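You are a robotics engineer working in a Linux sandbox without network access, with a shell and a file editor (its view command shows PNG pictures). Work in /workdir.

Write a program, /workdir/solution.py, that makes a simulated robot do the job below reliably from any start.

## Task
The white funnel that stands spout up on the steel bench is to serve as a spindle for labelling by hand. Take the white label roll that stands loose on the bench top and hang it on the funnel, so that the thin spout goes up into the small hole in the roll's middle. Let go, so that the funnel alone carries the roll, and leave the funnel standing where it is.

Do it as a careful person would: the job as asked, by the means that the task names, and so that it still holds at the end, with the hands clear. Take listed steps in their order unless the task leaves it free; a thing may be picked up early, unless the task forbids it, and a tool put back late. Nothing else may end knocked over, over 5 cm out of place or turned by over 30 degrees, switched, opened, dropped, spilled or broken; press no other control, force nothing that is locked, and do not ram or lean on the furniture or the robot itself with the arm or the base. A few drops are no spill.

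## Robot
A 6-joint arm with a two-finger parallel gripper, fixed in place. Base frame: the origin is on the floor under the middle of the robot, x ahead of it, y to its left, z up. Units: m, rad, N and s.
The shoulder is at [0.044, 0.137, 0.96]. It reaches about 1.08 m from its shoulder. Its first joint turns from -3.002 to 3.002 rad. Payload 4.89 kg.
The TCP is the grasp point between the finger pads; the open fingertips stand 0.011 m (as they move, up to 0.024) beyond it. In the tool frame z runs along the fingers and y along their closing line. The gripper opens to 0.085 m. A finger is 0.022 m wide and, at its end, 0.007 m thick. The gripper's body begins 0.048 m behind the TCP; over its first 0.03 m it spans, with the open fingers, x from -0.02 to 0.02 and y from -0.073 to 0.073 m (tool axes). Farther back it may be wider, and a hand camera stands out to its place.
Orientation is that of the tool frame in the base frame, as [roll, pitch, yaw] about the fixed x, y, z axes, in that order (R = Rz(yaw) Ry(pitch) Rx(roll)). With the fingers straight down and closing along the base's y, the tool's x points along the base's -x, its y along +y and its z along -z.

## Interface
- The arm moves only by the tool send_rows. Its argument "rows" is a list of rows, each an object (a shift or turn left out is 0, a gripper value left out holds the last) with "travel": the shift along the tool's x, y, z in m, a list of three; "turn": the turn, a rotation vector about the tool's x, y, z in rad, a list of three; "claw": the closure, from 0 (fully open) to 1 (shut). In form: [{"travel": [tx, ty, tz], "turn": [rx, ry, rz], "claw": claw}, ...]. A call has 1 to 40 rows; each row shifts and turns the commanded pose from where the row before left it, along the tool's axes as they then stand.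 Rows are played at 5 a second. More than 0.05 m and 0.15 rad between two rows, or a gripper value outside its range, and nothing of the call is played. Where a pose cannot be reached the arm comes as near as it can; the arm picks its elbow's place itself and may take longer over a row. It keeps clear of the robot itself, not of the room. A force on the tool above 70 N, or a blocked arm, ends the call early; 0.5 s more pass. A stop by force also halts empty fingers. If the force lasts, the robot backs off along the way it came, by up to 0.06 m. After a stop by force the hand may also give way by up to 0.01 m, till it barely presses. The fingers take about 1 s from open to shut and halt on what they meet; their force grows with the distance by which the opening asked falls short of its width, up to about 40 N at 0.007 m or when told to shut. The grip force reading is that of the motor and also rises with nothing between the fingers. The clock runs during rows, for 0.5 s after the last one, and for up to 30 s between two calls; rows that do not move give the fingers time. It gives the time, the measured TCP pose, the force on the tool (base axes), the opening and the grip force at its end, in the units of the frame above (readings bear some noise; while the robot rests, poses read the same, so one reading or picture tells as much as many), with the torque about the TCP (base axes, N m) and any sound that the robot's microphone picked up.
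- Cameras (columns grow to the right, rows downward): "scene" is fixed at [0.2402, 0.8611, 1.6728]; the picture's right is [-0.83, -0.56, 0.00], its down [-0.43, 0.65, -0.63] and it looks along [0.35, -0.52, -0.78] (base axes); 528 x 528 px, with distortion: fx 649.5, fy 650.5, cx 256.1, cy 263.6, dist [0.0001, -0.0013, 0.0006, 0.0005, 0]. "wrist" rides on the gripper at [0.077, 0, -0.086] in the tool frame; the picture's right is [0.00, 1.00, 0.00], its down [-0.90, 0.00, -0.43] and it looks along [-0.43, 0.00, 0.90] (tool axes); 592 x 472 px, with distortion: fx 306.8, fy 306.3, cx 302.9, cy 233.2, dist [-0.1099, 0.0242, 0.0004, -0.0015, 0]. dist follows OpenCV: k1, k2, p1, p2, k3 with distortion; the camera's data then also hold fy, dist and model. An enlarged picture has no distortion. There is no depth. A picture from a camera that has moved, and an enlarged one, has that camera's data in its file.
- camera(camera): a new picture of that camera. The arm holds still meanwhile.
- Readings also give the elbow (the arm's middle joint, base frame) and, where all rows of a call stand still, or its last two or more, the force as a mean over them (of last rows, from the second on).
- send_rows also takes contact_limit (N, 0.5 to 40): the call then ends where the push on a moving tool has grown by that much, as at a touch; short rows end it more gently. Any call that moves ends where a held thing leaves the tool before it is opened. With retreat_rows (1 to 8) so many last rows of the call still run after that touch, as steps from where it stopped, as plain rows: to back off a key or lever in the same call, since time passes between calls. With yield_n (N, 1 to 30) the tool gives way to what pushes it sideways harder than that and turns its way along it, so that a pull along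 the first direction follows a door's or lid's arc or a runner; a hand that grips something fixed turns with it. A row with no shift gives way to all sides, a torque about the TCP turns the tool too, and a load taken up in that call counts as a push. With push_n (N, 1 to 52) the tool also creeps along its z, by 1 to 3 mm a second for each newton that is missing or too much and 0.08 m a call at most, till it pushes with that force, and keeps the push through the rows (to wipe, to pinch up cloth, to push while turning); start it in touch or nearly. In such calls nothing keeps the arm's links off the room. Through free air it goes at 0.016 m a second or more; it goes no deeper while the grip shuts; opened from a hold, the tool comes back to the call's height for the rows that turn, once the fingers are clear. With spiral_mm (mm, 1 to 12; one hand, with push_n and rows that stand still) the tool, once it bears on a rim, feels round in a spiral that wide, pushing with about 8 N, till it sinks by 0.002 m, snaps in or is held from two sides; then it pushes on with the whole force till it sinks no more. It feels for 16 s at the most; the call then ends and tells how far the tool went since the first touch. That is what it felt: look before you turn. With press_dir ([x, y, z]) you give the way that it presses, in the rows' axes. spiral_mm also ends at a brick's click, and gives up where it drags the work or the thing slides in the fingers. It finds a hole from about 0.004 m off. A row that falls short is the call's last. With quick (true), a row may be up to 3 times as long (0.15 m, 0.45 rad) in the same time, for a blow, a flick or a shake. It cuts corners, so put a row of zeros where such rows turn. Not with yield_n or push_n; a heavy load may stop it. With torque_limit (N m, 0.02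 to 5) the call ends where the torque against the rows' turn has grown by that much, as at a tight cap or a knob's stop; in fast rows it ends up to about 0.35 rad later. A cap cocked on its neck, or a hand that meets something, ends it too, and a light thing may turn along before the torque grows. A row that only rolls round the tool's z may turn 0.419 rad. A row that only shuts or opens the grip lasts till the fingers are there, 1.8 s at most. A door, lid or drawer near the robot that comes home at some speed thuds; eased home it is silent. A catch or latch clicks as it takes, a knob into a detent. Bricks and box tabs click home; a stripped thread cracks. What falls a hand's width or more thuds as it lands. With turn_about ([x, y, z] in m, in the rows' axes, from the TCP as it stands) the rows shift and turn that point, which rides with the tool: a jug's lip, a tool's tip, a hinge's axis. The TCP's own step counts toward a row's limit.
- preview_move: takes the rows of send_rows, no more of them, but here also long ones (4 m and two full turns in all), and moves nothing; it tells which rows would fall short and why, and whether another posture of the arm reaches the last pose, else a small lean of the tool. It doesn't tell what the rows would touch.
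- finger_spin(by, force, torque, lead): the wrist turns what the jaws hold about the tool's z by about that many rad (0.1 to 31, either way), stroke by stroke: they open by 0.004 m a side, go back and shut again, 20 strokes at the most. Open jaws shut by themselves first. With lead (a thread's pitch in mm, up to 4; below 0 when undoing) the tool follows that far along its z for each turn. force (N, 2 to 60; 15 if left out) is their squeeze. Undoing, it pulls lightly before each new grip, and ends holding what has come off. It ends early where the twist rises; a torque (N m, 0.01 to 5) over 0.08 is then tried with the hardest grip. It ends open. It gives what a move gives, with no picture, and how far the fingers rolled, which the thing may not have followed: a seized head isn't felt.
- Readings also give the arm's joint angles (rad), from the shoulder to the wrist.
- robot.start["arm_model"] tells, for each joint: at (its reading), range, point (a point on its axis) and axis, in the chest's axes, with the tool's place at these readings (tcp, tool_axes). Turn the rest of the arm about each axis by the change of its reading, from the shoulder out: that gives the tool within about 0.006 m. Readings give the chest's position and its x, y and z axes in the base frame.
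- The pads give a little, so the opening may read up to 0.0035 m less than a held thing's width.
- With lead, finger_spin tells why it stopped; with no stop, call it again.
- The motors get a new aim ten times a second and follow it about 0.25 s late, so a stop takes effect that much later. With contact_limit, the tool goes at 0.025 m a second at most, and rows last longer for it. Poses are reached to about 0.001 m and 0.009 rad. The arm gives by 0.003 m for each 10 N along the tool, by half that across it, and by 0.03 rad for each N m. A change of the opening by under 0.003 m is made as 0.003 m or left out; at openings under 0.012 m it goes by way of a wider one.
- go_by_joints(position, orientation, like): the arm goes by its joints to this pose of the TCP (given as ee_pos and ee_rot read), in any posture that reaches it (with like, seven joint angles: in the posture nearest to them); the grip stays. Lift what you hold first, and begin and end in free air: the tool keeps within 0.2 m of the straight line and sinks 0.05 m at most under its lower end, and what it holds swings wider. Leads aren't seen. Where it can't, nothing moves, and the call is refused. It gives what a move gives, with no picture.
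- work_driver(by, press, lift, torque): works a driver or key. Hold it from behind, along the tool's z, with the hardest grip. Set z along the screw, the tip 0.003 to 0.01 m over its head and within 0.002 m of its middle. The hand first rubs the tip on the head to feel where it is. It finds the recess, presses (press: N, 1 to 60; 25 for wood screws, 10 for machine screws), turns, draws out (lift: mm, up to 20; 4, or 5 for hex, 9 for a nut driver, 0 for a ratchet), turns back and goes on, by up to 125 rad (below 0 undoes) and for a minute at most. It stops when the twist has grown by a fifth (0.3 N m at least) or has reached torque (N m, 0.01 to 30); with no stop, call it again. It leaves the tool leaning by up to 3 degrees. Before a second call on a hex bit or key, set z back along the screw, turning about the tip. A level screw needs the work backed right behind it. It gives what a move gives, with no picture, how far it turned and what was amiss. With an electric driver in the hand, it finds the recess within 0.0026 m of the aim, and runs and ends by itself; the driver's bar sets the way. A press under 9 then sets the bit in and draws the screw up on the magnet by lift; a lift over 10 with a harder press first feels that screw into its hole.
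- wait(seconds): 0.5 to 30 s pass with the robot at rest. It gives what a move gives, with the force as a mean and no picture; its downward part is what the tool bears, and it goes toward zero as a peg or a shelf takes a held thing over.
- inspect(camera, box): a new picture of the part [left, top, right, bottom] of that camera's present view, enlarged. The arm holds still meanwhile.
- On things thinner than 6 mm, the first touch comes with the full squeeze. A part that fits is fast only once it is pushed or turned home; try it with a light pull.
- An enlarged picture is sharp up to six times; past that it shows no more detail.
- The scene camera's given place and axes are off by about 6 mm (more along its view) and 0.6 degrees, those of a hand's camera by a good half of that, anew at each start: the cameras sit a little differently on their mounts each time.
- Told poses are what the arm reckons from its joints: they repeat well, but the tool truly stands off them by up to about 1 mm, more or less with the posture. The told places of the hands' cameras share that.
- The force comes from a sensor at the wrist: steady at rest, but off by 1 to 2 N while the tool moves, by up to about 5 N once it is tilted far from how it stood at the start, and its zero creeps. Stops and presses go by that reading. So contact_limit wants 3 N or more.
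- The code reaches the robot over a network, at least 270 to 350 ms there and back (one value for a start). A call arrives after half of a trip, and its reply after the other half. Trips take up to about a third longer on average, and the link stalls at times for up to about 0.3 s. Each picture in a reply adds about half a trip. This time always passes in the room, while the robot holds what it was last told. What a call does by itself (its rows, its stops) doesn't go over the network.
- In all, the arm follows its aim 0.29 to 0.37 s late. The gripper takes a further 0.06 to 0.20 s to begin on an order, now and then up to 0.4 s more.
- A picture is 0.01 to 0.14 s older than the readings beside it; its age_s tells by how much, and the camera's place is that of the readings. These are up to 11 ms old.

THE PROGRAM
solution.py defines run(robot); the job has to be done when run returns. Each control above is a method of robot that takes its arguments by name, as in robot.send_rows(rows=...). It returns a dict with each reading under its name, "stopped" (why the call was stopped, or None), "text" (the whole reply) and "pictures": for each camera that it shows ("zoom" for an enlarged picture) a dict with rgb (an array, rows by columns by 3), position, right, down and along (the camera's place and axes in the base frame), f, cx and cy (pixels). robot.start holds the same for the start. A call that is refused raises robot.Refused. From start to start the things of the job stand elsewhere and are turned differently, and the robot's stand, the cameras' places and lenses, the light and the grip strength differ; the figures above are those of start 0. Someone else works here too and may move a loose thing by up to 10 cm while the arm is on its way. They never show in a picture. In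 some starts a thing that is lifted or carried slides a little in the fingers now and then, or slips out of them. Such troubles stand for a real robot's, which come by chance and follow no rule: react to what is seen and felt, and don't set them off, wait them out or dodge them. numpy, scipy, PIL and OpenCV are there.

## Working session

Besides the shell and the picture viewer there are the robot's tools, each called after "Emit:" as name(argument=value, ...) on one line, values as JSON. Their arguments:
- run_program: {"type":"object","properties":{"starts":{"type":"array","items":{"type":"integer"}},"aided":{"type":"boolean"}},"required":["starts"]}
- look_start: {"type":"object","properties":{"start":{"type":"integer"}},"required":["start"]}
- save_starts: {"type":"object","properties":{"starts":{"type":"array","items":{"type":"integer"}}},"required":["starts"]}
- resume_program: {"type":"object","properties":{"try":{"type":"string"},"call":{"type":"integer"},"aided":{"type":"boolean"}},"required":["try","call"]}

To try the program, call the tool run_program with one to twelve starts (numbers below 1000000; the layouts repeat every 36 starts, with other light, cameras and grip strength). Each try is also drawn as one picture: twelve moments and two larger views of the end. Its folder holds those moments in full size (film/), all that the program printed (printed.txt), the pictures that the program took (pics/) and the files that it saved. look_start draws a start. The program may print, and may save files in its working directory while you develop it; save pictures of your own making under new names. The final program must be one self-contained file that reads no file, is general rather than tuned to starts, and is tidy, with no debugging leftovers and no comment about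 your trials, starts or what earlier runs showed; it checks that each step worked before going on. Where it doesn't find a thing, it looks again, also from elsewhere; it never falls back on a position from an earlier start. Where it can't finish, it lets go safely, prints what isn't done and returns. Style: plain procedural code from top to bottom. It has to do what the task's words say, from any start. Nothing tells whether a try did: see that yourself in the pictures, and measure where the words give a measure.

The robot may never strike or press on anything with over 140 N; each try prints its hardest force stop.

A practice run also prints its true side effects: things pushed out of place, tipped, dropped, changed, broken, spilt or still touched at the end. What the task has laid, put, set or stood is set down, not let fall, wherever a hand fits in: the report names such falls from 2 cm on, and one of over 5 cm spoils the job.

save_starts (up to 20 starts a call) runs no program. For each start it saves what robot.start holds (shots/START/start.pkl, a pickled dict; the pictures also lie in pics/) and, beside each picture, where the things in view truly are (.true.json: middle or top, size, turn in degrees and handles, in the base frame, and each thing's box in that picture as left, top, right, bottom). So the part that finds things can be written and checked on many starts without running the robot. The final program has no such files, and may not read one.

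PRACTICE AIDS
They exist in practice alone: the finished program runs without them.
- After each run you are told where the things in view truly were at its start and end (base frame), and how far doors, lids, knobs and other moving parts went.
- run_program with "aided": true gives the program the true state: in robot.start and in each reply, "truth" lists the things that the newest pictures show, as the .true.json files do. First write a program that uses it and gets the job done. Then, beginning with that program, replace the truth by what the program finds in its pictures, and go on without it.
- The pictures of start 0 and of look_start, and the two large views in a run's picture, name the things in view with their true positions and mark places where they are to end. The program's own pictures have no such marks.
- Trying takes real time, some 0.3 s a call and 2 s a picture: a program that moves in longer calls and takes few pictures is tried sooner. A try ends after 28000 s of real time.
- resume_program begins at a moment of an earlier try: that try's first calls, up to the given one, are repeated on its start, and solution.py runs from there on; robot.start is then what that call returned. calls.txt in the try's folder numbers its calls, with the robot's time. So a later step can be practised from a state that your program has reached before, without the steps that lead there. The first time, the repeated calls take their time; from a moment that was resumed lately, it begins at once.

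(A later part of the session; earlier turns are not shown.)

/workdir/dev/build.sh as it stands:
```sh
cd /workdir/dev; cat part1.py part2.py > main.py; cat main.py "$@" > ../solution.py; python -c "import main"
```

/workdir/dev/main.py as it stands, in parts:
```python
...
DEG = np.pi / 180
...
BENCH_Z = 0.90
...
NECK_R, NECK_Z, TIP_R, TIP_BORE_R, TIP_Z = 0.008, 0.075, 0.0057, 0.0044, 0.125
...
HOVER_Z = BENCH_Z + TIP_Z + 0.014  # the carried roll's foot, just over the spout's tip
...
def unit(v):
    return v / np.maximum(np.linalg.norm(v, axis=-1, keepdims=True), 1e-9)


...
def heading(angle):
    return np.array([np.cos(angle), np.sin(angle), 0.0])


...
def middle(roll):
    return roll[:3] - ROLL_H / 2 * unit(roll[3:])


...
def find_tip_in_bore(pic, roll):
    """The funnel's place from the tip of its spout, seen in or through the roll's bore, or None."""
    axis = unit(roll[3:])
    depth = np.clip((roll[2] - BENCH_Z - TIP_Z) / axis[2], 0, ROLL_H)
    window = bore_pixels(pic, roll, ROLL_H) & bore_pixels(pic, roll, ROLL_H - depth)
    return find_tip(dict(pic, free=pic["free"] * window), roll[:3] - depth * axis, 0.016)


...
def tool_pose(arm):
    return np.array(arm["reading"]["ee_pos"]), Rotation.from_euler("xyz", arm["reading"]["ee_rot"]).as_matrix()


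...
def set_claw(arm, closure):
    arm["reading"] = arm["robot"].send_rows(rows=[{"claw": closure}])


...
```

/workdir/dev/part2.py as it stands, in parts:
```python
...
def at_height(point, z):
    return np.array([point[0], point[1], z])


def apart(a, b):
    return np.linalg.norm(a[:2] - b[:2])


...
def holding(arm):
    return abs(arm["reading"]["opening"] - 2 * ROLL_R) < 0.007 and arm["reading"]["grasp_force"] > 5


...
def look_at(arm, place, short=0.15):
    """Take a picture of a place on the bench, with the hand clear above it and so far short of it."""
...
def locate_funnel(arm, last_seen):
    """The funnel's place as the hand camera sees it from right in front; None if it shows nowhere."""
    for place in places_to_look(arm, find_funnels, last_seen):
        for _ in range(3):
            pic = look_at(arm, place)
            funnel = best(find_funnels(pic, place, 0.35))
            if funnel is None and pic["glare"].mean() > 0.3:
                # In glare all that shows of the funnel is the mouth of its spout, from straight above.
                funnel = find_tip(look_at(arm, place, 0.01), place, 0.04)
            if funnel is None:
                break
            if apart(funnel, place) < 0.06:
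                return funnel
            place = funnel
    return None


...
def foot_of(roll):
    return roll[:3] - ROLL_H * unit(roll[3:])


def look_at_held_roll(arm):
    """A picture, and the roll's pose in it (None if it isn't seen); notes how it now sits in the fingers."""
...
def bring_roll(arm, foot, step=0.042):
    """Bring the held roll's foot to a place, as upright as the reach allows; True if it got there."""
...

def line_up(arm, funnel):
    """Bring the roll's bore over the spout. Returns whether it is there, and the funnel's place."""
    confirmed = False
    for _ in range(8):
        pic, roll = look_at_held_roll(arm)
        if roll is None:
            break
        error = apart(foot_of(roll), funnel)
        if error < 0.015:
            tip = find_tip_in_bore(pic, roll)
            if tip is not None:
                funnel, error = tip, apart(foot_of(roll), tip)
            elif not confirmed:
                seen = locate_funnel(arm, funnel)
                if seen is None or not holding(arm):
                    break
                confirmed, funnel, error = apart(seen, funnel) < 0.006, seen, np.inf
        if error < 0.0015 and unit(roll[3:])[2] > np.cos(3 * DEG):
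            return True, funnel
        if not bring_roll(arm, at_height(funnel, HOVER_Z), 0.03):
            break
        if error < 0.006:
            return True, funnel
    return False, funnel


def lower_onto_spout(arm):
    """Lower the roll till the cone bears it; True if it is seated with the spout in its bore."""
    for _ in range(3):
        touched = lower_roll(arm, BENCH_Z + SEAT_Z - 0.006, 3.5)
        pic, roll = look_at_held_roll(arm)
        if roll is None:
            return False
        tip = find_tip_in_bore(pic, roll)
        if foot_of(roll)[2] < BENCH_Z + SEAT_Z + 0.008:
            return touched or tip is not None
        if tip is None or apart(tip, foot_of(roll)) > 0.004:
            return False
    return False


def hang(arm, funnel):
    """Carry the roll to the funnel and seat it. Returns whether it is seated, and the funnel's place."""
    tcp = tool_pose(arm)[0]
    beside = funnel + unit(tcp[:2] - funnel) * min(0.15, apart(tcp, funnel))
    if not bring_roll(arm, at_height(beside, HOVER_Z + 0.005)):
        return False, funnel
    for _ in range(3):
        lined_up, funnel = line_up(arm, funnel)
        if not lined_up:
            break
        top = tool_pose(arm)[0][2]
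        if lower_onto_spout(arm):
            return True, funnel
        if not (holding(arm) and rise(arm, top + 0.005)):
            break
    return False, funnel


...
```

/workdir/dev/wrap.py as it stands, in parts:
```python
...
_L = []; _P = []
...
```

View /workdir/dev/v.png

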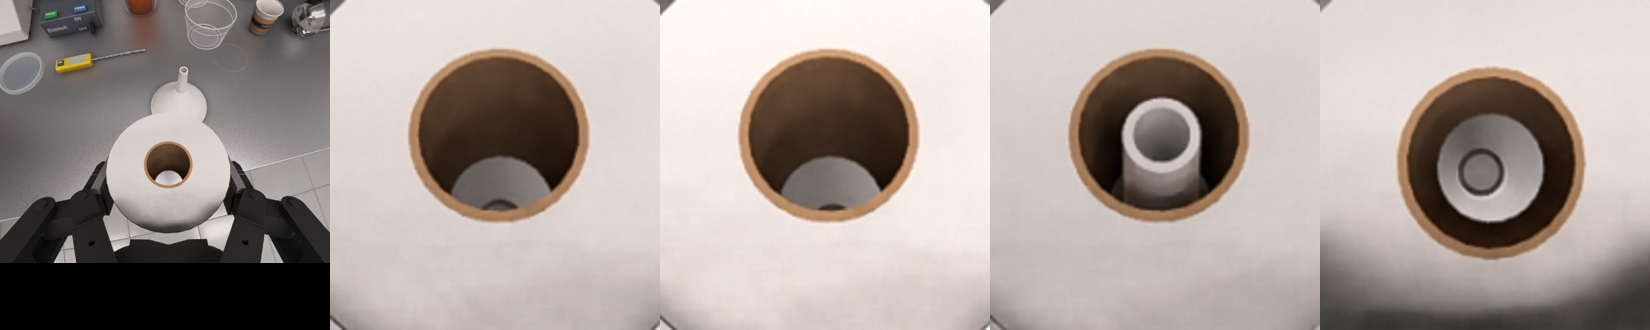

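```bash
cd /workdir/dev; python - <<'EOF'
s=open('part2.py').read()
a=s.index("def line_up("); b=s.index("def lower_onto_spout(")
s=s[:a]+'''def sight_point(pic, roll):
    """Where the camera's view through the roll's bore meets the height of the spout's tip."""
    ray = middle(roll) - pic["position"]
    return (pic["position"] + ray * (BENCH_Z + TIP_Z - pic["position"][2]) / ray[2])[:2]


def line_up(arm, funnel):
    """Sight the spout through the bore, then centre the roll over it. Returns (lined up, funnel's place)."""
    confirmed = False
    for _ in range(8):
        pic, roll = look_at_held_roll(arm)
        if roll is None:
            break
        sight = sight_point(pic, roll)
        aimed = apart(sight, funnel) < 0.005
        tip = find_tip_in_bore(pic, roll) if apart(sight, funnel) < 0.015 else None
        if tip is not None or (aimed and confirmed):
            funnel = funnel if tip is None else tip
            centred = apart(foot_of(roll), funnel) < 0.0015 and unit(roll[3:])[2] > np.cos(3 * DEG)
            return centred or bring_roll(arm, at_height(funnel, HOVER_Z), 0.03), funnel
        if aimed:
            seen = locate_funnel(arm, funnel)
            if seen is None or not holding(arm):
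                break
            confirmed, funnel = apart(seen, funnel) < 0.006, seen
        if not bring_roll(arm, at_height(funnel + foot_of(roll)[:2] - sight, HOVER_Z), 0.03):
            break
    return False, funnel


'''+s[b:]
s=s.replace('''            pic = look_at(arm, place)
            funnel = best''','''            pic = look_at(arm, place, 0.2 if holding(arm) else 0.15)
            funnel = best''')
s=s.replace('''"""Carry the roll to the funnel and seat it. Returns whether it is seated, and the funnel's place."""''','''"""Carry the roll to the funnel and seat it. Returns (seated, funnel's place)."""''')
open('part2.py','w').write(s)
EOF
cat > x_moved.py <<'EOF'

# ======== development: spoil the first findings, as if the things had been moved since
_lf, _lr, _hang = locate_funnel, locate_roll, hang
_n = {'r': 0, 'h': 0}
def _rng(arm): return np.random.default_rng(int(arm['robot'].start['pictures']['scene']['rgb'].sum()) % 1000 + _n['h'] + 7 * _n['r'])
def locate_roll(arm, last):
    r = _lr(arm, last); _n['r'] += 1
    if _n['r'] == 1:
        g = _rng(arm); d = g.uniform(0.012, 0.06) * heading(g.uniform(0, 6.28)); _L.append(f'==== roll off by {d.round(3)}'); r = r + np.r_[d, 0, 0, 0]
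    return r
def hang(arm, funnel):
    _n['h'] += 1
    g = _rng(arm); d = g.choice([0.012, 0.025, 0.05, 0.1]) * heading(g.uniform(0, 6.28)); _L.append(f'==== funnel off by {d.round(3)}')
    if apart(funnel + d[:2], arm['base']) > 1.02: d = -d
    return _hang(arm, funnel + d[:2])
EOF
sh build.sh wrap.py x_moved.py
```

```text
(no output)
```

Emit:
run_program(starts=[15,16,17,18,19,43], aided=true)

```text
start 15: the program ran to its end; ended at 48 s after 25 calls; force stops 0; side effects: none; picture: runs/020_start15/film.png
truly, at the start (base frame, m): label roll middle [0.059, 0.84, 0.929], turned 26.0 degrees; funnel middle [0.323, 0.823, 0.962], turned -8.0 degrees
truly, at the end (base frame, m): label roll middle [0.312, 0.825, 0.997], turned 9.0 degrees; funnel middle [0.323, 0.823, 0.962], turned -8.0 degrees; thermometer key middle [0.227, 1.03, 0.919], slid to -0.0 (shut 0.0, open 0.002); probe thermometer middle [0.317, 1.03, 0.909], turned 0.0 degrees
truly, parts that move: thermometer key slides from 0 (shut) to 2 (open) mm: -0 at the start, -0 to -0 on the way, -0 at the end; print key slides from 0 (shut) to 2 (open) mm: -0 at the start, -0 to -0 on the way, -0 at the end; printer switch turns from -24 (shut) to 24 (open) degrees: -24 at the start, -24 to -24 on the way, -24 at the end; feed key slides from 0 (shut) to 2 (open) mm: -0 at the start, -0 to -0 on the way, -0 at the end; top bench drawer unit drawer slides from 0 (shut) to 635 (open) mm: 0 at the start, 0 to 0 on the way, 0 at the end; second bench drawer unit drawer slides from 0 (shut) to 635 (open) mm: 0 at the start, 0 to 0 on the way, 0 at the end; shop scale tare button slides from 0 (shut) to 2 (open) mm: -0 at the start, -0 to -0 on the way, -0 at the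 end
Done: the roll hangs on the funnel's spout and the hand is clear.

start 16: the program ran to its end; ended at 78 s after 39 calls; force stops 0; side effects: none; picture: runs/020_start16/film.png
truly, at the start (base frame, m): label roll middle [0.0, 0.854, 0.929], turned -92.0 degrees; funnel middle [0.422, 0.835, 0.962], turned -104.0 degrees
truly, at the end (base frame, m): label roll middle [0.425, 0.846, 0.997], turned -119.0 degrees; funnel middle [0.422, 0.836, 0.962], turned -104.0 degrees; probe thermometer middle [0.308, 1.03, 0.909], turned 0.0 degrees; thermometer key middle [0.218, 1.03, 0.919], slid to -0.0 (shut 0.0, open 0.002); empty pint tub middle [0.49, 1.05, 0.937], turned 0.0 degrees
truly, parts that move: thermometer key slides from 0 (shut) to 2 (open) mm: -0 at the start, -0 to -0 on the way, -0 at the end; print key slides from 0 (shut) to 2 (open) mm: -0 at the start, -0 to -0 on the way, -0 at the end; feed key slides from 0 (shut) to 2 (open) mm: -0 at the start, -0 to -0 on the way, -0 at the end; printer switch turns from -24 (shut) to 24 (open) degrees: -24 at the start, -24 to -24 on the way, -24 at the end; top bench drawer unit drawer slides from 0 (shut) to 635 (open) mm: 0 at the start, 0 to 0 on the way, 0 at the end; second bench drawer unit drawer slides from 0 (shut) to 635 (open) mm: 0 at the start, 0 to 0 on the way, 0 at the end; shop scale tare button slides from 0 (shut) to 2 (open) mm: -0 at the start, -0 to -0 on the way, -0 at the end
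The roll is not in the hand; looking for it again.
Done: the roll hangs on the funnel's spout and the hand is clear.

start 17: the program ran to its end; ended at 65 s after 34 calls; force stops 0; side effects: none; picture: runs/020_start17/film.png
truly, at the start (base frame, m): label roll middle [0.125, 0.84, 0.929], turned -102.0 degrees; funnel middle [0.33, 0.838, 0.962], turned -123.0 degrees
truly, at the end (base frame, m): label roll middle [0.335, 0.847, 0.997], turned -115.0 degrees; funnel middle [0.33, 0.838, 0.962], turned -123.0 degrees; probe thermometer middle [0.27, 0.976, 0.909], turned 0.0 degrees; thermometer key middle [0.18, 0.976, 0.919], slid to -0.0 (shut 0.0, open 0.002); empty pint tub middle [0.49, 1.05, 0.937], turned 0.0 degrees
truly, parts that move: thermometer key slides from 0 (shut) to 2 (open) mm: -0 at the start, -0 to -0 on the way, -0 at the end; print key slides from 0 (shut) to 2 (open) mm: -0 at the start, -0 to -0 on the way, -0 at the end; printer switch turns from -24 (shut) to 24 (open) degrees: -24 at the start, -24 to -24 on the way, -24 at the end; feed key slides from 0 (shut) to 2 (open) mm: -0 at the start, -0 to -0 on the way, -0 at the end; top bench drawer unit drawer slides from 0 (shut) to 635 (open) mm: 0 at the start, 0 to 0 on the way, 0 at the end; shop scale tare button slides from 0 (shut) to 2 (open) mm: -0 at the start, -0 to -0 on the way, -0 at the end; second bench drawer unit drawer slides from 0 (shut) to 635 (open) mm: 0 at the start, 0 to 0 on the way, 0 at the end
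The roll is not in the hand; looking for it again.
Done: the roll hangs on the funnel's spout and the hand is clear.

start 18: the program ran to its end; ended at 67 s after 38 calls; force stops 0; side effects: none; picture: runs/020_start18/film.png
truly, at the start (base frame, m): label roll middle [0.249, 0.842, 0.929], turned 17.0 degrees; funnel middle [0.448, 0.774, 0.962], turned -30.0 degrees
truly, at the end (base frame, m): label roll middle [0.438, 0.779, 0.997], turned 4.0 degrees; funnel middle [0.447, 0.774, 0.962], turned -30.0 degrees; probe thermometer middle [0.22, 0.928, 0.909], turned 0.0 degrees; thermometer key middle [0.13, 0.928, 0.919], slid to -0.0 (shut 0.0, open 0.002); empty pint tub middle [0.44, 1.05, 0.937], turned 0.0 degrees
truly, parts that move: thermometer key slides from 0 (shut) to 2 (open) mm: -0 at the start, -0 to -0 on the way, -0 at the end; printer switch turns from -24 (shut) to 24 (open) degrees: -24 at the start, -24 to -24 on the way, -24 at the end; feed key slides from 0 (shut) to 2 (open) mm: -0 at the start, -0 to -0 on the way, -0 at the end; print key slides from 0 (shut) to 2 (open) mm: -0 at the start, -0 to -0 on the way, -0 at the end; top bench drawer unit drawer slides from 0 (shut) to 635 (open) mm: 0 at the start, 0 to 0 on the way, 0 at the end; second bench drawer unit drawer slides from 0 (shut) to 635 (open) mm: 0 at the start, 0 to 0 on the way, 0 at the end
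The roll is not in the hand; looking for it again.
Done: the roll hangs on the funnel's spout and the hand is clear.

start 19: the program ran to its end; ended at 83 s after 41 calls; force stops 0; side effects: none; picture: runs/020_start19/film.png
truly, at the start (base frame, m): label roll middle [0.538, 0.691, 0.929], turned -27.0 degrees; funnel middle [0.934, 0.303, 0.962], turned -152.0 degrees
truly, at the end (base frame, m): label roll middle [0.942, 0.308, 0.997], turned -63.0 degrees; funnel middle [0.934, 0.303, 0.962], turned -152.0 degrees; probe thermometer middle [0.925, 0.472, 0.909], turned -45.0 degrees; thermometer key middle [0.861, 0.536, 0.919], slid to -0.0 (shut 0.0, open 0.002); empty pint tub middle [1.124, 0.361, 0.937], turned -45.0 degrees; printer switch middle [0.983, 0.601, 0.918], turned to -24.0 degrees (shut -24.0, open 24.0); feed key middle [0.993, 0.632, 0.954], slid to -0.0 (shut 0.0, open 0.002)
truly, parts that move: thermometer key slides from 0 (shut) to 2 (open) mm: -0 at the start, -0 to -0 on the way, -0 at the end; printer switch turns from -24 (shut) to 24 (open) degrees: -24 at the start, -24 to -24 on the way, -24 at the end; shop scale tare button slides from 0 (shut) to 2 (open) mm: -0 at the start, -0 to -0 on the way, -0 at the end; microwave power dial turns from 0 (shut) to 180 (open) degrees: 180 at the start, 180 to 180 on the way, 180 at the end; microwave timer dial turns from 0 (shut) to 300 (open) degrees: 0 at the start, 0 to 0 on the way, 0 at the end; print key slides from 0 (shut) to 2 (open) mm: -0 at the start, -0 to -0 on the way, -0 at the end; feed key slides from 0 (shut) to 2 (open) mm: -0 at the start, -0 to -0 on the way, -0 at the end; top bench drawer unit drawer slides from 0 (shut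) to 635 (open) mm: 0 at the start, 0 to 0 on the way, 0 at the end
The roll is not in the hand; looking for it again.
Done: the roll hangs on the funnel's spout and the hand is clear.

start 43: the program ran to its end; ended at 92 s after 47 calls; force stops 0; side effects: none; picture: runs/020_start43/film.png
truly, at the start (base frame, m): label roll middle [0.312, 0.957, 0.929], turned -144.0 degrees; funnel middle [0.496, 0.944, 0.962], turned -12.0 degrees
truly, at the end (base frame, m): label roll middle [0.486, 0.946, 0.997], turned -156.0 degrees; funnel middle [0.496, 0.944, 0.962], turned -12.0 degrees; empty pint tub middle [0.49, 1.1, 0.937], turned 0.0 degrees; used tasting cup middle [0.635, 1.1, 0.935], turned 0.0 degrees; probe thermometer middle [0.27, 1.119, 0.909], turned 0.0 degrees; thermometer key middle [0.18, 1.119, 0.919], slid to -0.0 (shut 0.0, open 0.002)
truly, parts that move: thermometer key slides from 0 (shut) to 2 (open) mm: -0 at the start, -0 to -0 on the way, -0 at the end; printer switch turns from -24 (shut) to 24 (open) degrees: -24 at the start, -24 to -24 on the way, -24 at the end; feed key slides from 0 (shut) to 2 (open) mm: -0 at the start, -0 to -0 on the way, -0 at the end; top bench drawer unit drawer slides from 0 (shut) to 635 (open) mm: 0 at the start, 0 to 0 on the way, 0 at the end; printer cover turns from 0 (shut) to 100 (open) degrees: -0 at the start, -0 to -0 on the way, -0 at the end; second bench drawer unit drawer slides from 0 (shut) to 635 (open) mm: 0 at the start, 0 to 0 on the way, 0 at the end; print key slides from 0 (shut) to 2 (open) mm: -0 at the start, -0 to -0 on the way, -0 at the end
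The roll is not in the hand; looking for it again.
Done: the roll hangs on the funnel's spout and the hand is clear.
```

```bash
cd /workdir/runs; for s in 15 16 17 18 19 43; do echo "-- $s"; grep 'roll off' 020_start$s/lines.txt; sed -n '/==== funnel/,/line_up/p' 020_start$s/lines.txt | grep -v '^pic\|send_rows' | grep -v ', 1\.[01][0-9]*, ' | cut -c1-70; done
```

```text
-- 15
==== roll off by [ 0.01  -0.015  0.   ]
==== funnel off by [-0.012  0.001  0.   ]
   best ((0.884, [0.3128, 0.8235]))[0.88, 0.56]
   line_up -> (True, [0.3128, 0.8235])
-- 16
==== roll off by [-0.027  0.041  0.   ]
==== funnel off by [-0.003 -0.025  0.   ]
   best ((0.112, [0.43, 0.8208]))[0.1, 0.08]
   best ((0.847, [0.4251, 0.8505]))[0.84, 0.37]
   best ((0.972, [0.4241, 0.8453]))[0.69, 0.67]
   line_up -> (True, [0.4241, 0.8453])
-- 17
==== roll off by [-0.042 -0.024  0.   ]
==== funnel off by [ 0.006 -0.011  0.   ]
   best ((0.744, [0.3339, 0.8467]))[0.69, 0.49]
   line_up -> (True, [0.3339, 0.8467])
-- 18
==== roll off by [-0.041 -0.016  0.   ]
==== funnel off by [-0.048 -0.015  0.   ]
   best ((0.406, [0.3861, 0.7539]))[0.34, 0.26]
   best ((0.824, [0.4377, 0.7802]))[0.81, 0.41]
   best ((0.942, [0.4392, 0.7793]))[0.63, 0.62]
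   line_up -> (True, [0.4392, 0.7793])
-- 19
==== roll off by [ 0.047 -0.013  0.   ]
==== funnel off by [-0.1    0.002  0.   ]
   best ((0.281, [0.8338, 0.3124]))[0.26, 0.25]
   best ((0.790, [0.9451, 0.3062]))[0.78, 0.45]
   best ((0.837, [0.9446, 0.3064]))[0.84, 0.37]
   best ((0.971, [0.9435, 0.3063]))[0.71, 0.71]
   line_up -> (True, [0.9435, 0.3063])
-- 43
==== roll off by [0.009 0.019 0.   ]
==== funnel off by [ 0.077 -0.064  0.   ]
   best ((0.112, [0.5554, 0.88]))[0.1, 0.1]
   best ((0.833, [0.4873, 0.9485]))[0.51, 0.47]
   best ((0.833, [0.4876, 0.9478]))[0.81, 0.41]
   best ((0.786, [0.4859, 0.9464]))[0.58, 0.51]
   line_up -> (True, [0.4859, 0.9464])
```

```bash
cd /workdir/dev; grep -h -A2 'find_camera_shift' ../runs/0{07,08,17,18,19,20}_*/lines.txt | grep 'best' | grep -v '0.958' | sed 's/.*best ((\([0-9.]*\).*))\[\(.*\)\]/\1/' | sort | tr '\n' ' '; cat > x_drop.py <<'EOF'

# ======== development: let the roll fall near the funnel once
_line_up = line_up
_d = {'n': 0}
def line_up(arm, funnel):
    _d['n'] += 1
    if _d['n'] == 1:
        k = round(float(funnel[0]), 1), round(float(funnel[1]), 1)
        off = {(0.3, 0.8): 0.095, (0.4, 0.8): 0.075, (0.4, 0.9): 0.075, (0.9, 0.3): 0.055, (0.6, 0.5): 0.035, (0.7, 0.4): 0.012, (0.5, 0.8): 0.085}.get(k, 0.065)
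        look_at_held_roll(arm)
        bring_roll(arm, at_height(funnel + off * unit(tool_pose(arm)[0][:2] - funnel), HOVER_Z))
        set_claw(arm, 0.0); arm['reading'] = arm['robot'].wait(seconds=1.5); _L.append(f'==== dropped at {off}')
        return False, funnel
    return _line_up(arm, funnel)
EOF
sh build.sh wrap.py x_drop.py
```

```text
0.238 0.240 0.248 0.248 0.267 0.269 0.366 0.510 0.533 0.605 0.689 0.691 0.719 0.721 0.728 0.730 0.731 0.732 0.733 0.734 0.746 0.747 0.748 0.751 0.752 0.756 0.756 0.756 0.757 0.757 0.759 0.760 0.764 0.768 0.772 0.773 0.777 0.785 0.785 0.789 0.792 0.793 0.796 0.797 0.800 0.806 0.809 0.811 0.818 0.834 0.852 
```

Emit:
run_program(starts=[15,16,19,0,13,5], aided=true)

```text
start 15: the program ran to its end; ended at 100 s after 42 calls; force stops 0; side effects: none; picture: runs/021_start15/film.png
truly, at the start (base frame, m): label roll middle [0.059, 0.84, 0.929], turned 26.0 degrees; funnel middle [0.323, 0.823, 0.962], turned -8.0 degrees
truly, at the end (base frame, m): label roll middle [0.313, 0.826, 0.997], turned 39.0 degrees; funnel middle [0.323, 0.824, 0.962], turned -8.0 degrees; thermometer key middle [0.227, 1.03, 0.919], slid to -0.0 (shut 0.0, open 0.002); probe thermometer middle [0.317, 1.03, 0.909], turned 0.0 degrees
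truly, parts that move: thermometer key slides from 0 (shut) to 2 (open) mm: -0 at the start, -0 to -0 on the way, -0 at the end; print key slides from 0 (shut) to 2 (open) mm: -0 at the start, -0 to -0 on the way, -0 at the end; printer switch turns from -24 (shut) to 24 (open) degrees: -24 at the start, -24 to -24 on the way, -24 at the end; feed key slides from 0 (shut) to 2 (open) mm: -0 at the start, -0 to -0 on the way, -0 at the end; top bench drawer unit drawer slides from 0 (shut) to 635 (open) mm: 0 at the start, 0 to 0 on the way, 0 at the end; second bench drawer unit drawer slides from 0 (shut) to 635 (open) mm: 0 at the start, 0 to 0 on the way, 0 at the end; shop scale tare button slides from 0 (shut) to 2 (open) mm: -0 at the start, -0 to -0 on the way, -0 at the end
The roll slipped out.
Done: the roll hangs on the funnel's spout and the hand is clear.

start 16: the program ran to its end; ended at 82 s after 43 calls; force stops 0; side effects: funnel was pushed out of place; picture: runs/021_start16/film.png
truly, at the start (base frame, m): label roll middle [0.0, 0.854, 0.929], turned -92.0 degrees; funnel middle [0.422, 0.835, 0.962], turned -104.0 degrees
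truly, at the end (base frame, m): label roll middle [0.559, 0.831, 0.997], turned -123.0 degrees; funnel middle [0.554, 0.822, 0.962], turned -114.0 degrees; empty pint tub middle [0.49, 1.05, 0.937], turned 0.0 degrees; used tasting cup middle [0.635, 1.05, 0.935], turned 0.0 degrees; probe thermometer middle [0.308, 1.03, 0.909], turned 0.0 degrees
truly, parts that move: thermometer key slides from 0 (shut) to 2 (open) mm: -0 at the start, -0 to -0 on the way, -0 at the end; print key slides from 0 (shut) to 2 (open) mm: -0 at the start, -0 to -0 on the way, -0 at the end; feed key slides from 0 (shut) to 2 (open) mm: -0 at the start, -0 to -0 on the way, -0 at the end; printer switch turns from -24 (shut) to 24 (open) degrees: -24 at the start, -24 to -24 on the way, -24 at the end; top bench drawer unit drawer slides from 0 (shut) to 635 (open) mm: 0 at the start, 0 to 0 on the way, 0 at the end; second bench drawer unit drawer slides from 0 (shut) to 635 (open) mm: 0 at the start, 0 to 0 on the way, 0 at the end
The roll slipped out.
Done: the roll hangs on the funnel's spout and the hand is clear.

start 19: the program ran to its end; ended at 88 s after 47 calls; force stops 0; side effects: funnel was pushed out of place; picture: runs/021_start19/film.png
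truly, at the start (base frame, m): label roll middle [0.538, 0.691, 0.929], turned -27.0 degrees; funnel middle [0.934, 0.303, 0.962], turned -152.0 degrees
truly, at the end (base frame, m): label roll middle [1.033, 0.21, 0.997], turned -97.0 degrees; funnel middle [1.024, 0.205, 0.962], turned -150.0 degrees; empty pint tub middle [1.124, 0.361, 0.937], turned -45.0 degrees; probe thermometer middle [0.925, 0.472, 0.909], turned -45.0 degrees; used tasting cup middle [1.227, 0.258, 0.935], turned -45.0 degrees; thermometer key middle [0.861, 0.536, 0.919], slid to -0.0 (shut 0.0, open 0.002)
truly, parts that move: thermometer key slides from 0 (shut) to 2 (open) mm: -0 at the start, -0 to -0 on the way, -0 at the end; printer switch turns from -24 (shut) to 24 (open) degrees: -24 at the start, -24 to -24 on the way, -24 at the end; microwave power dial turns from 0 (shut) to 180 (open) degrees: 180 at the start, 180 to 180 on the way, 180 at the end; shop scale tare button slides from 0 (shut) to 2 (open) mm: -0 at the start, -0 to -0 on the way, -0 at the end; microwave timer dial turns from 0 (shut) to 300 (open) degrees: 0 at the start, 0 to 0 on the way, 0 at the end; print key slides from 0 (shut) to 2 (open) mm: -0 at the start, -0 to -0 on the way, -0 at the end; top bench drawer unit drawer slides from 0 (shut) to 635 (open) mm: 0 at the start, 0 to 0 on the way, 0 at the end; feed key slides from 0 (shut) to 2 (open) mm: -0 at the start, -0 to -0 on the way, -0 at the end
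The roll slipped out.
Done: the roll hangs on the funnel's spout and the hand is clear.

start 0: the program ran to its end; ended at 242 s after 123 calls; force stops 0; side effects: funnel was pushed out of place; picture: runs/021_start0/film.png
truly, at the start (base frame, m): label roll middle [0.517, 0.67, 0.929], turned -68.0 degrees; funnel middle [0.643, 0.46, 0.962], turned 66.0 degrees
truly, at the end (base frame, m): label roll middle [0.678, 0.356, 0.997], turned -117.0 degrees; funnel middle [0.681, 0.365, 0.962], turned 78.0 degrees
truly, parts that move: thermometer key slides from 0 (shut) to 2 (open) mm: -0 at the start, -0 to -0 on the way, -0 at the end; print key slides from 0 (shut) to 2 (open) mm: -0 at the start, -0 to -0 on the way, -0 at the end; top bench drawer unit drawer slides from 0 (shut) to 635 (open) mm: 0 at the start, 0 to 0 on the way, 0 at the end; feed key slides from 0 (shut) to 2 (open) mm: -0 at the start, -0 to -0 on the way, -0 at the end; printer switch turns from -24 (shut) to 24 (open) degrees: -24 at the start, -24 to -24 on the way, -24 at the end; shop scale tare button slides from 0 (shut) to 2 (open) mm: -0 at the start, -0 to -0 on the way, -0 at the end; second bench drawer unit drawer slides from 0 (shut) to 635 (open) mm: 0 at the start, 0 to 0 on the way, 0 at the end
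The roll is not in the hand; looking for it again.
The roll slipped out.
The roll slipped out.
The roll is not in the hand; looking for it again.
The roll is not in the hand; looking for it again.
Done: the roll hangs on the funnel's spout and the hand is clear.

start 13: the program ran to its end; ended at 86 s after 46 calls; force stops 0; side effects: funnel was pushed out of place; picture: runs/021_start13/film.png
truly, at the start (base frame, m): label roll middle [0.589, 0.63, 0.929], turned -166.0 degrees; funnel middle [0.74, 0.363, 0.962], turned 47.0 degrees
truly, at the end (base frame, m): label roll middle [0.817, 0.217, 0.997], turned -132.0 degrees; funnel middle [0.822, 0.226, 0.962], turned 59.0 degrees; probe thermometer middle [0.882, 0.43, 0.909], turned -45.0 degrees; thermometer key middle [0.819, 0.494, 0.919], slid to -0.0 (shut 0.0, open 0.002)
truly, parts that move: thermometer key slides from 0 (shut) to 2 (open) mm: -0 at the start, -0 to -0 on the way, -0 at the end; print key slides from 0 (shut) to 2 (open) mm: -0 at the start, -0 to -0 on the way, -0 at the end; feed key slides from 0 (shut) to 2 (open) mm: -0 at the start, -0 to -0 on the way, -0 at the end; printer switch turns from -24 (shut) to 24 (open) degrees: -24 at the start, -24 to -24 on the way, -24 at the end; shop scale tare button slides from 0 (shut) to 2 (open) mm: -0 at the start, -0 to -0 on the way, -0 at the end; top bench drawer unit drawer slides from 0 (shut) to 635 (open) mm: 0 at the start, 0 to 0 on the way, 0 at the end; second bench drawer unit drawer slides from 0 (shut) to 635 (open) mm: 0 at the start, 0 to 0 on the way, 0 at the end
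The roll slipped out.
Done: the roll hangs on the funnel's spout and the hand is clear.

start 5: the program ran to its end; ended at 133 s after 68 calls; force stops 0; side effects: funnel was pushed out of place; label roll was dropped, not set down; picture: runs/021_start5/film.png
truly, at the start (base frame, m): label roll middle [0.053, 0.759, 0.929], turned -125.0 degrees; funnel middle [0.504, 0.754, 0.962], turned 4.0 degrees
truly, at the end (base frame, m): label roll middle [0.657, 0.732, 0.997], turned -168.0 degrees; funnel middle [0.666, 0.735, 0.962], turned 22.0 degrees; used tasting cup middle [0.635, 1.0, 0.935], turned 0.0 degrees; empty pint tub middle [0.49, 1.0, 0.937], turned 0.0 degrees
truly, parts that move: thermometer key slides from 0 (shut) to 2 (open) mm: -0 at the start, -0 to -0 on the way, -0 at the end; printer switch turns from -24 (shut) to 24 (open) degrees: -24 at the start, -24 to -24 on the way, -24 at the end; top bench drawer unit drawer slides from 0 (shut) to 635 (open) mm: 0 at the start, 0 to 0 on the way, 0 at the end; second bench drawer unit drawer slides from 0 (shut) to 635 (open) mm: 0 at the start, 0 to 0 on the way, 0 at the end; feed key slides from 0 (shut) to 2 (open) mm: -0 at the start, -0 to -0 on the way, -0 at the end; print key slides from 0 (shut) to 2 (open) mm: -0 at the start, -0 to -0 on the way, -0 at the end; soup kettle heat dial turns from 210 (shut) to 0 (open) degrees: 140 at the start, 140 to 140 on the way, 140 at the end
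The roll slipped out.
The roll is not in the hand; looking for it again.
The roll slipped out.
Done: the roll hangs on the funnel's spout and the hand is clear.
```

```bash
cd /workdir/runs; tail -22 021_start5/lines.txt | cut -c1-200; cd ../dev; cat > slips.py <<'EOF'
import glob,re,ast,numpy as np,sys
for r in sorted(glob.glob('../runs/*/lines.txt')):
    if int(r[8:11])<int(sys.argv[1]): continue
    t0=None
    for l in open(r):
        m=re.match(r'([\d.]+) (\w+?)(\d+) (\[.*?\]) F(\[.*?\]) o([-\d.]+) g([-\d.]+) (.*?) (\[\(.*\]|\[\])',l)
        if not m: continue
        t=float(m[1]);p=np.array(ast.literal_eval(m[4]));o=float(m[6]);g=float(m[7]);tr={x[0]:x for x in ast.literal_eval(m[9])}
        if t0 is None and g>15: t0=t;p0=p;last=p;way=0;calls=0
        elif t0 is not None:
            way+=np.linalg.norm(p-last);last=p;calls+=1
            if 'left the tool' in m[8] or (g<5 and o<0.08):
                d=np.linalg.norm(p[:2]-tr['f'][1][:2]) if 'f' in tr else -1
                print(r[8:-10],f'dt {t-t0:.1f} way {way:.2f} call {calls} {m[8][8:18]}/{m[3]} z {p[2]:.3f} to funnel {d:.2f} roll',tr.get('l',[0,0,0])[1:]);t0=None
            elif g<5: t0=None
EOF
python slips.py 7
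```

```text
115.8 send_rows4 [0.5086, 0.7477, 1.0795] F[-2.1, 1.1, 1.0] o0.0713 g36.1 None [('l', [0.509, 0.747, 1.072], 1), ('f', [0.666, 0.736, 0.962], 0)]
pic16 {'camera': 'wrist'} [('l', [0.509, 0.747, 1.072], 1), ('f', [0.666, 0.736, 0.962], 0)]
   best ((0.926, [0.509, 0.7472, 1.1007, 0.0064, -0.0078, 0.9905]))[0.92, 0.92]
119.0 send_rows8 [0.6568, 0.734, 1.075] F[-1.7, 0.1, 0.6] o0.0713 g36.1 None [('l', [0.657, 0.733, 1.068], 0), ('f', [0.666, 0.736, 0.962], 0)]
pic17 {'camera': 'wrist'} [('l', [0.657, 0.734, 1.068], 0), ('f', [0.666, 0.736, 0.962], 0)]
   best ((0.925, [0.657, 0.734, 1.0964, 0.0064, -0.0016, 0.9987]))[0.92, 0.92]
   best ((0.817, [0.6566, 0.7325]))[0.66, 0.61]
120.9 send_rows1 [0.6564, 0.7327, 1.0764] F[-1.7, 0.3, 0.4] o0.0713 g36.3 None [('l', [0.657, 0.732, 1.069], 0), ('f', [0.666, 0.736, 0.962], 0)]
   line_up -> (True, [0.6566, 0.7325])
125.1 send_rows7 [0.6568, 0.7325, 1.0045] F[-1.1, 0.5, 2.3] o0.0713 g36.0 stopped in row 7: the force on the tool changed by [('l', [0.657, 0.732, 0.997], 0), ('f', [0.666, 0.735, 0.962], 0)]
pic18 {'camera': 'wrist'} [('l', [0.657, 0.732, 0.997], 0), ('f', [0.666, 0.735, 0.962], 0)]
   best ((0.897, [0.6569, 0.7324, 1.0257, -0.0025, 0.0043, 0.9995]))[0.89, 0.89]
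   best ((0.990, [0.6569, 0.7324]))[0.69, 0.67]
   lower_onto_spout -> True
127.5 send_rows1 [0.6568, 0.7325, 1.0046] F[-1.5, 0.2, 2.4] o0.0851 g0.1 None [('l', [0.657, 0.732, 0.997], 0), ('f', [0.666, 0.735, 0.962], 0)]
129.4 send_rows5 [0.6499, 0.7213, 1.0695] F[-1.8, 0.3, 1.7] o0.0851 g0.0 None [('l', [0.657, 0.732, 0.997], 0), ('f', [0.666, 0.735, 0.962], 0)]
130.6 send_rows1 [0.6498, 0.721, 1.0899] F[-1.9, 0.7, 1.9] o0.0851 g0.1 None [('l', [0.657, 0.732, 0.997], 0), ('f', [0.666, 0.735, 0.962], 0)]
132.6 send_rows5 [0.5613, 0.616, 1.1094] F[-1.5, 0.9, 2.5] o0.0851 g0.0 None [('l', [0.657, 0.732, 0.997], 0), ('f', [0.666, 0.735, 0.962], 0)]
pic19 {'camera': 'wrist'} [('l', [0.657, 0.732, 0.997], 0), ('f', [0.666, 0.735, 0.962], 0)]
   best ((0.952, [0.6549, 0.7293, 1.0289, -0.0107, -0.0076, 0.9998]))[0.95, 0.95]
   best ((0.852, [0.6557, 0.7308]))[0.79, 0.76]
   hangs_on_funnel -> True
007_start1 dt 2.2 way 0.14 call 1 in row 8: /8 z 1.076 to funnel 0.45 roll ([0.537, 0.634, 0.929], 0)
007_start14 dt 5.2 way 0.33 call 2 in row 7: /10 z 1.080 to funnel 0.20 roll ([0.188, 0.894, 0.929], 0)
008_start35 dt 2.1 way 0.13 call 1 in row 7: /8 z 1.067 to funnel 0.34 roll ([0.481, 0.742, 0.929], 0)
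008_start6 dt 5.3 way 0.37 call 2 in row 9: /10 z 1.080 to funnel 0.14 roll ([0.317, 0.78, 0.929], 0)
008_start8 dt 2.0 way 0.10 call 1 in row 6: /8 z 1.038 to funnel 0.29 roll ([0.021, 0.808, 0.929], 0)
008_start8 dt 2.9 way 0.14 call 1 in row 8: /8 z 1.080 to funnel 0.29 roll ([0.021, 0.807, 0.929], 0)
017_start130 dt 5.1 way 0.28 call 2 in row 7: /19 z 1.080 to funnel 0.51 roll ([0.599, 0.65, 0.929], 0)
017_start130 dt 6.1 way 0.50 call 2 in row 12:/16 z 1.079 to funnel 0.23 roll ([0.805, 0.421, 0.929], 0)
017_start130 dt 4.7 way 0.27 call 2 in row 5: /5 z 1.079 to funnel 0.16 roll ([0.886, 0.332, 0.929], 0)
017_start224 dt 2.4 way 0.14 call 1 in row 7: /8 z 1.071 to funnel 0.29 roll ([0.022, 0.808, 0.929], 0)
019_start7 dt 5.4 way 0.20 call 2 in row 9: /38 z 1.077 to funnel 0.20 roll ([0.304, 0.92, 0.929], 0)
019_start7 dt 2.4 way 0.13 call 1 in row 7: /8 z 1.068 to funnel 0.19 roll ([0.301, 0.92, 0.929], 0)
019_start7 dt 2.3 way 0.14 call 1 in row 7: /7 z 1.077 to funnel 0.20 roll ([0.309, 0.915, 0.936], 90)
019_start7 dt 2.0 way 0.10 call 1 in row 6: /8 z 1.039 to funnel 0.19 roll ([0.308, 0.917, 0.936], 90)
019_start7 dt 13.9 way 0.23 call 3 in row 8: /9 z 1.080 to funnel 0.16 roll ([0.33, 0.887, 0.929], 0)
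021_start0 dt 2.0 way 0.13 call 1 in row 7: /8 z 1.064 to funnel 0.24 roll ([0.511, 0.673, 0.929], 0)
021_start0 dt 4.5 way 0.25 call 2 in row 4: /4 z 1.081 to funnel 0.14 roll ([0.564, 0.577, 0.929], 0)
021_start0 dt 2.4 way 0.11 call 1 in row 6: /8 z 1.049 to funnel 0.15 roll ([0.633, 0.501, 0.936], 90)
021_start0 dt 2.6 way 0.13 call 1 in row 7: /8 z 1.072 to funnel 0.15 roll ([0.645, 0.483, 0.936], 90)
021_start5 dt 5.0 way 0.32 call 2 in row 8: /12 z 1.079 to funnel 0.27 roll ([0.155, 0.756, 0.929], 0)
021_start5 dt 2.2 way 0.13 call 1 in row 7: /8 z 1.065 to funnel 0.35 roll ([0.156, 0.759, 0.929], 0)
```

```bash
cd /workdir/runs; grep -v '^pic\|best' 021_start5/lines.txt | sed -n '10,46p' | cut -c1-190 | sed 's/F\[[^]]*\]//'; ls 021_start5; cat 021_start5/printed.txt
```

```text
   pick_up -> True
29.9 send_rows12 [0.2322, 0.7567, 1.0795]  o0.018 g1.1 stopped in row 8: the held thing left the tool; th [('l', [0.155, 0.756, 0.929], 0), ('f', [0.504, 0.754, 0.962], 0)] 
32.3 send_rows1 [0.2321, 0.7567, 1.0794]  o0.0848 g0.0 None [('l', [0.155, 0.756, 0.929], 0), ('f', [0.504, 0.754, 0.962], 0)]
33.5 send_rows1 [0.2323, 0.7567, 1.09]  o0.0848 g0.0 None [('l', [0.155, 0.756, 0.929], 0), ('f', [0.504, 0.754, 0.962], 0)]
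36.5 send_rows10 [0.4198, 0.6236, 1.1104]  o0.0848 g0.0 None [('l', [0.155, 0.756, 0.929], 0), ('f', [0.504, 0.754, 0.962], 0)]
40.9 send_rows8 [0.1975, 0.6112, 1.1093]  o0.0848 g0.0 None [('l', [0.155, 0.756, 0.929], 0), ('f', [0.504, 0.754, 0.962], 0)]
   plan_grasp -> ([0.1553, 0.7552, 0.936], 0.140, 0.733)
43.9 send_rows6 [0.1553, 0.7549, 1.0803]  o0.0848 g0.0 None [('l', [0.155, 0.756, 0.929], 0), ('f', [0.504, 0.754, 0.962], 0)]
45.5 send_rows3 [0.1553, 0.7552, 0.9962]  o0.0848 g0.0 None [('l', [0.155, 0.756, 0.929], 0), ('f', [0.504, 0.754, 0.962], 0)]
49.5 send_rows5 [0.1547, 0.7557, 0.936]  o0.0848 g0.1 None [('l', [0.155, 0.756, 0.929], 0), ('f', [0.504, 0.754, 0.962], 0)]
51.7 send_rows1 [0.1549, 0.7557, 0.9362]  o0.07 g36.1 None [('l', [0.155, 0.756, 0.929], 0), ('f', [0.504, 0.754, 0.962], 0)]
53.9 send_rows8 [0.1545, 0.7556, 1.0645]  o0.038 g0.7 stopped in row 7: the held thing left the tool; th [('l', [0.156, 0.759, 0.929], 0), ('f', [0.504, 0.754, 0.962], 0)]
   pick_up -> False
56.2 send_rows1 [0.1546, 0.7555, 1.0647]  o0.0851 g0.1 None [('l', [0.156, 0.759, 0.929], 0), ('f', [0.504, 0.754, 0.962], 0)]
57.4 send_rows1 [0.1544, 0.7556, 1.0902]  o0.0851 g0.0 None [('l', [0.156, 0.759, 0.929], 0), ('f', [0.504, 0.754, 0.962], 0)]
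60.8 send_rows12 [0.4201, 0.6247, 1.1092]  o0.0851 g0.1 None [('l', [0.156, 0.759, 0.929], 0), ('f', [0.504, 0.754, 0.962], 0)]
66.0 send_rows12 [0.1359, 0.6053, 1.1095]  o0.0851 g0.0 None [('l', [0.156, 0.759, 0.929], 0), ('f', [0.504, 0.754, 0.962], 0)]
   plan_grasp -> ([0.1556, 0.7582, 0.936], 0.140, 0.733)
69.0 send_rows6 [0.1556, 0.7584, 1.0791]  o0.0851 g0.0 None [('l', [0.156, 0.759, 0.929], 0), ('f', [0.504, 0.754, 0.962], 0)]
70.4 send_rows2 [0.156, 0.7583, 0.9964]  o0.0851 g0.0 None [('l', [0.156, 0.759, 0.929], 0), ('f', [0.504, 0.754, 0.962], 0)]
74.4 send_rows5 [0.1556, 0.7593, 0.9357]  o0.0851 g0.0 None [('l', [0.156, 0.759, 0.929], 0), ('f', [0.504, 0.754, 0.962], 0)]
76.8 send_rows1 [0.1556, 0.7593, 0.9358]  o0.0704 g36.2 None [('l', [0.156, 0.759, 0.929], 0), ('f', [0.504, 0.754, 0.962], 0)]
79.4 send_rows8 [0.1557, 0.759, 1.0796]  o0.0704 g36.4 None [('l', [0.156, 0.759, 1.073], 0), ('f', [0.504, 0.754, 0.962], 0)]
   pick_up -> True
81.9 send_rows7 [0.3447, 0.7555, 1.0812]  o0.0704 g35.6 None [('l', [0.345, 0.755, 1.074], 2), ('f', [0.504, 0.754, 0.962], 0)]
84.0 send_rows2 [0.4103, 0.7556, 1.076]  o0.0704 g35.5 None [('l', [0.41, 0.755, 1.068], 0), ('f', [0.504, 0.754, 0.962], 0)]
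85.5 send_rows1 [0.4101, 0.7556, 1.0761]  o0.0851 g0.0 None [('l', [0.408, 0.757, 0.929], 0), ('f', [0.666, 0.736, 0.962], 0)] THUD
87.8 wait0 [0.4101, 0.7556, 1.076]  o0.0851 g0.1 None [('l', [0.408, 0.757, 0.929], 0), ('f', [0.666, 0.736, 0.962], 0)]
==== dropped at 0.085
89.0 send_rows1 [0.4101, 0.7556, 1.076]  o0.0851 g0.1 None [('l', [0.408, 0.757, 0.929], 0), ('f', [0.666, 0.736, 0.962], 0)]
90.2 send_rows1 [0.4104, 0.7557, 1.0906]  o0.0851 g0.0 None [('l', [0.408, 0.757, 0.929], 0), ('f', [0.666, 0.736, 0.962], 0)]
92.2 send_rows5 [0.4191, 0.6232, 1.1098]  o0.0851 g0.1 None [('l', [0.408, 0.757, 0.929], 0), ('f', [0.666, 0.736, 0.962], 0)]
96.1 send_rows6 [0.5638, 0.6162, 1.1094]  o0.0851 g0.0 None [('l', [0.408, 0.757, 0.929], 0), ('f', [0.666, 0.736, 0.962], 0)]
100.4 send_rows8 [0.3466, 0.6193, 1.1087]  o0.0851 g0.1 None [('l', [0.408, 0.757, 0.929], 0), ('f', [0.666, 0.736, 0.962], 0)]
   plan_grasp -> ([0.4072, 0.7564, 0.936], 0.140, 0.733)
103.5 send_rows6 [0.4079, 0.7568, 1.0806]  o0.0851 g0.0 None [('l', [0.408, 0.757, 0.929], 0), ('f', [0.666, 0.736, 0.962], 0)]
105.0 send_rows3 [0.4066, 0.7563, 0.9959]  o0.0851 g0.1 None [('l', [0.408, 0.757, 0.929], 0), ('f', [0.666, 0.736, 0.962], 0)]
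calls.txt
film
film.png
lines.txt
pics
pics.pkl
printed.txt
solution.py
The roll slipped out.
The roll is not in the hand; looking for it again.
The roll slipped out.
Done: the roll hangs on the funnel's spout and the hand is clear.
```

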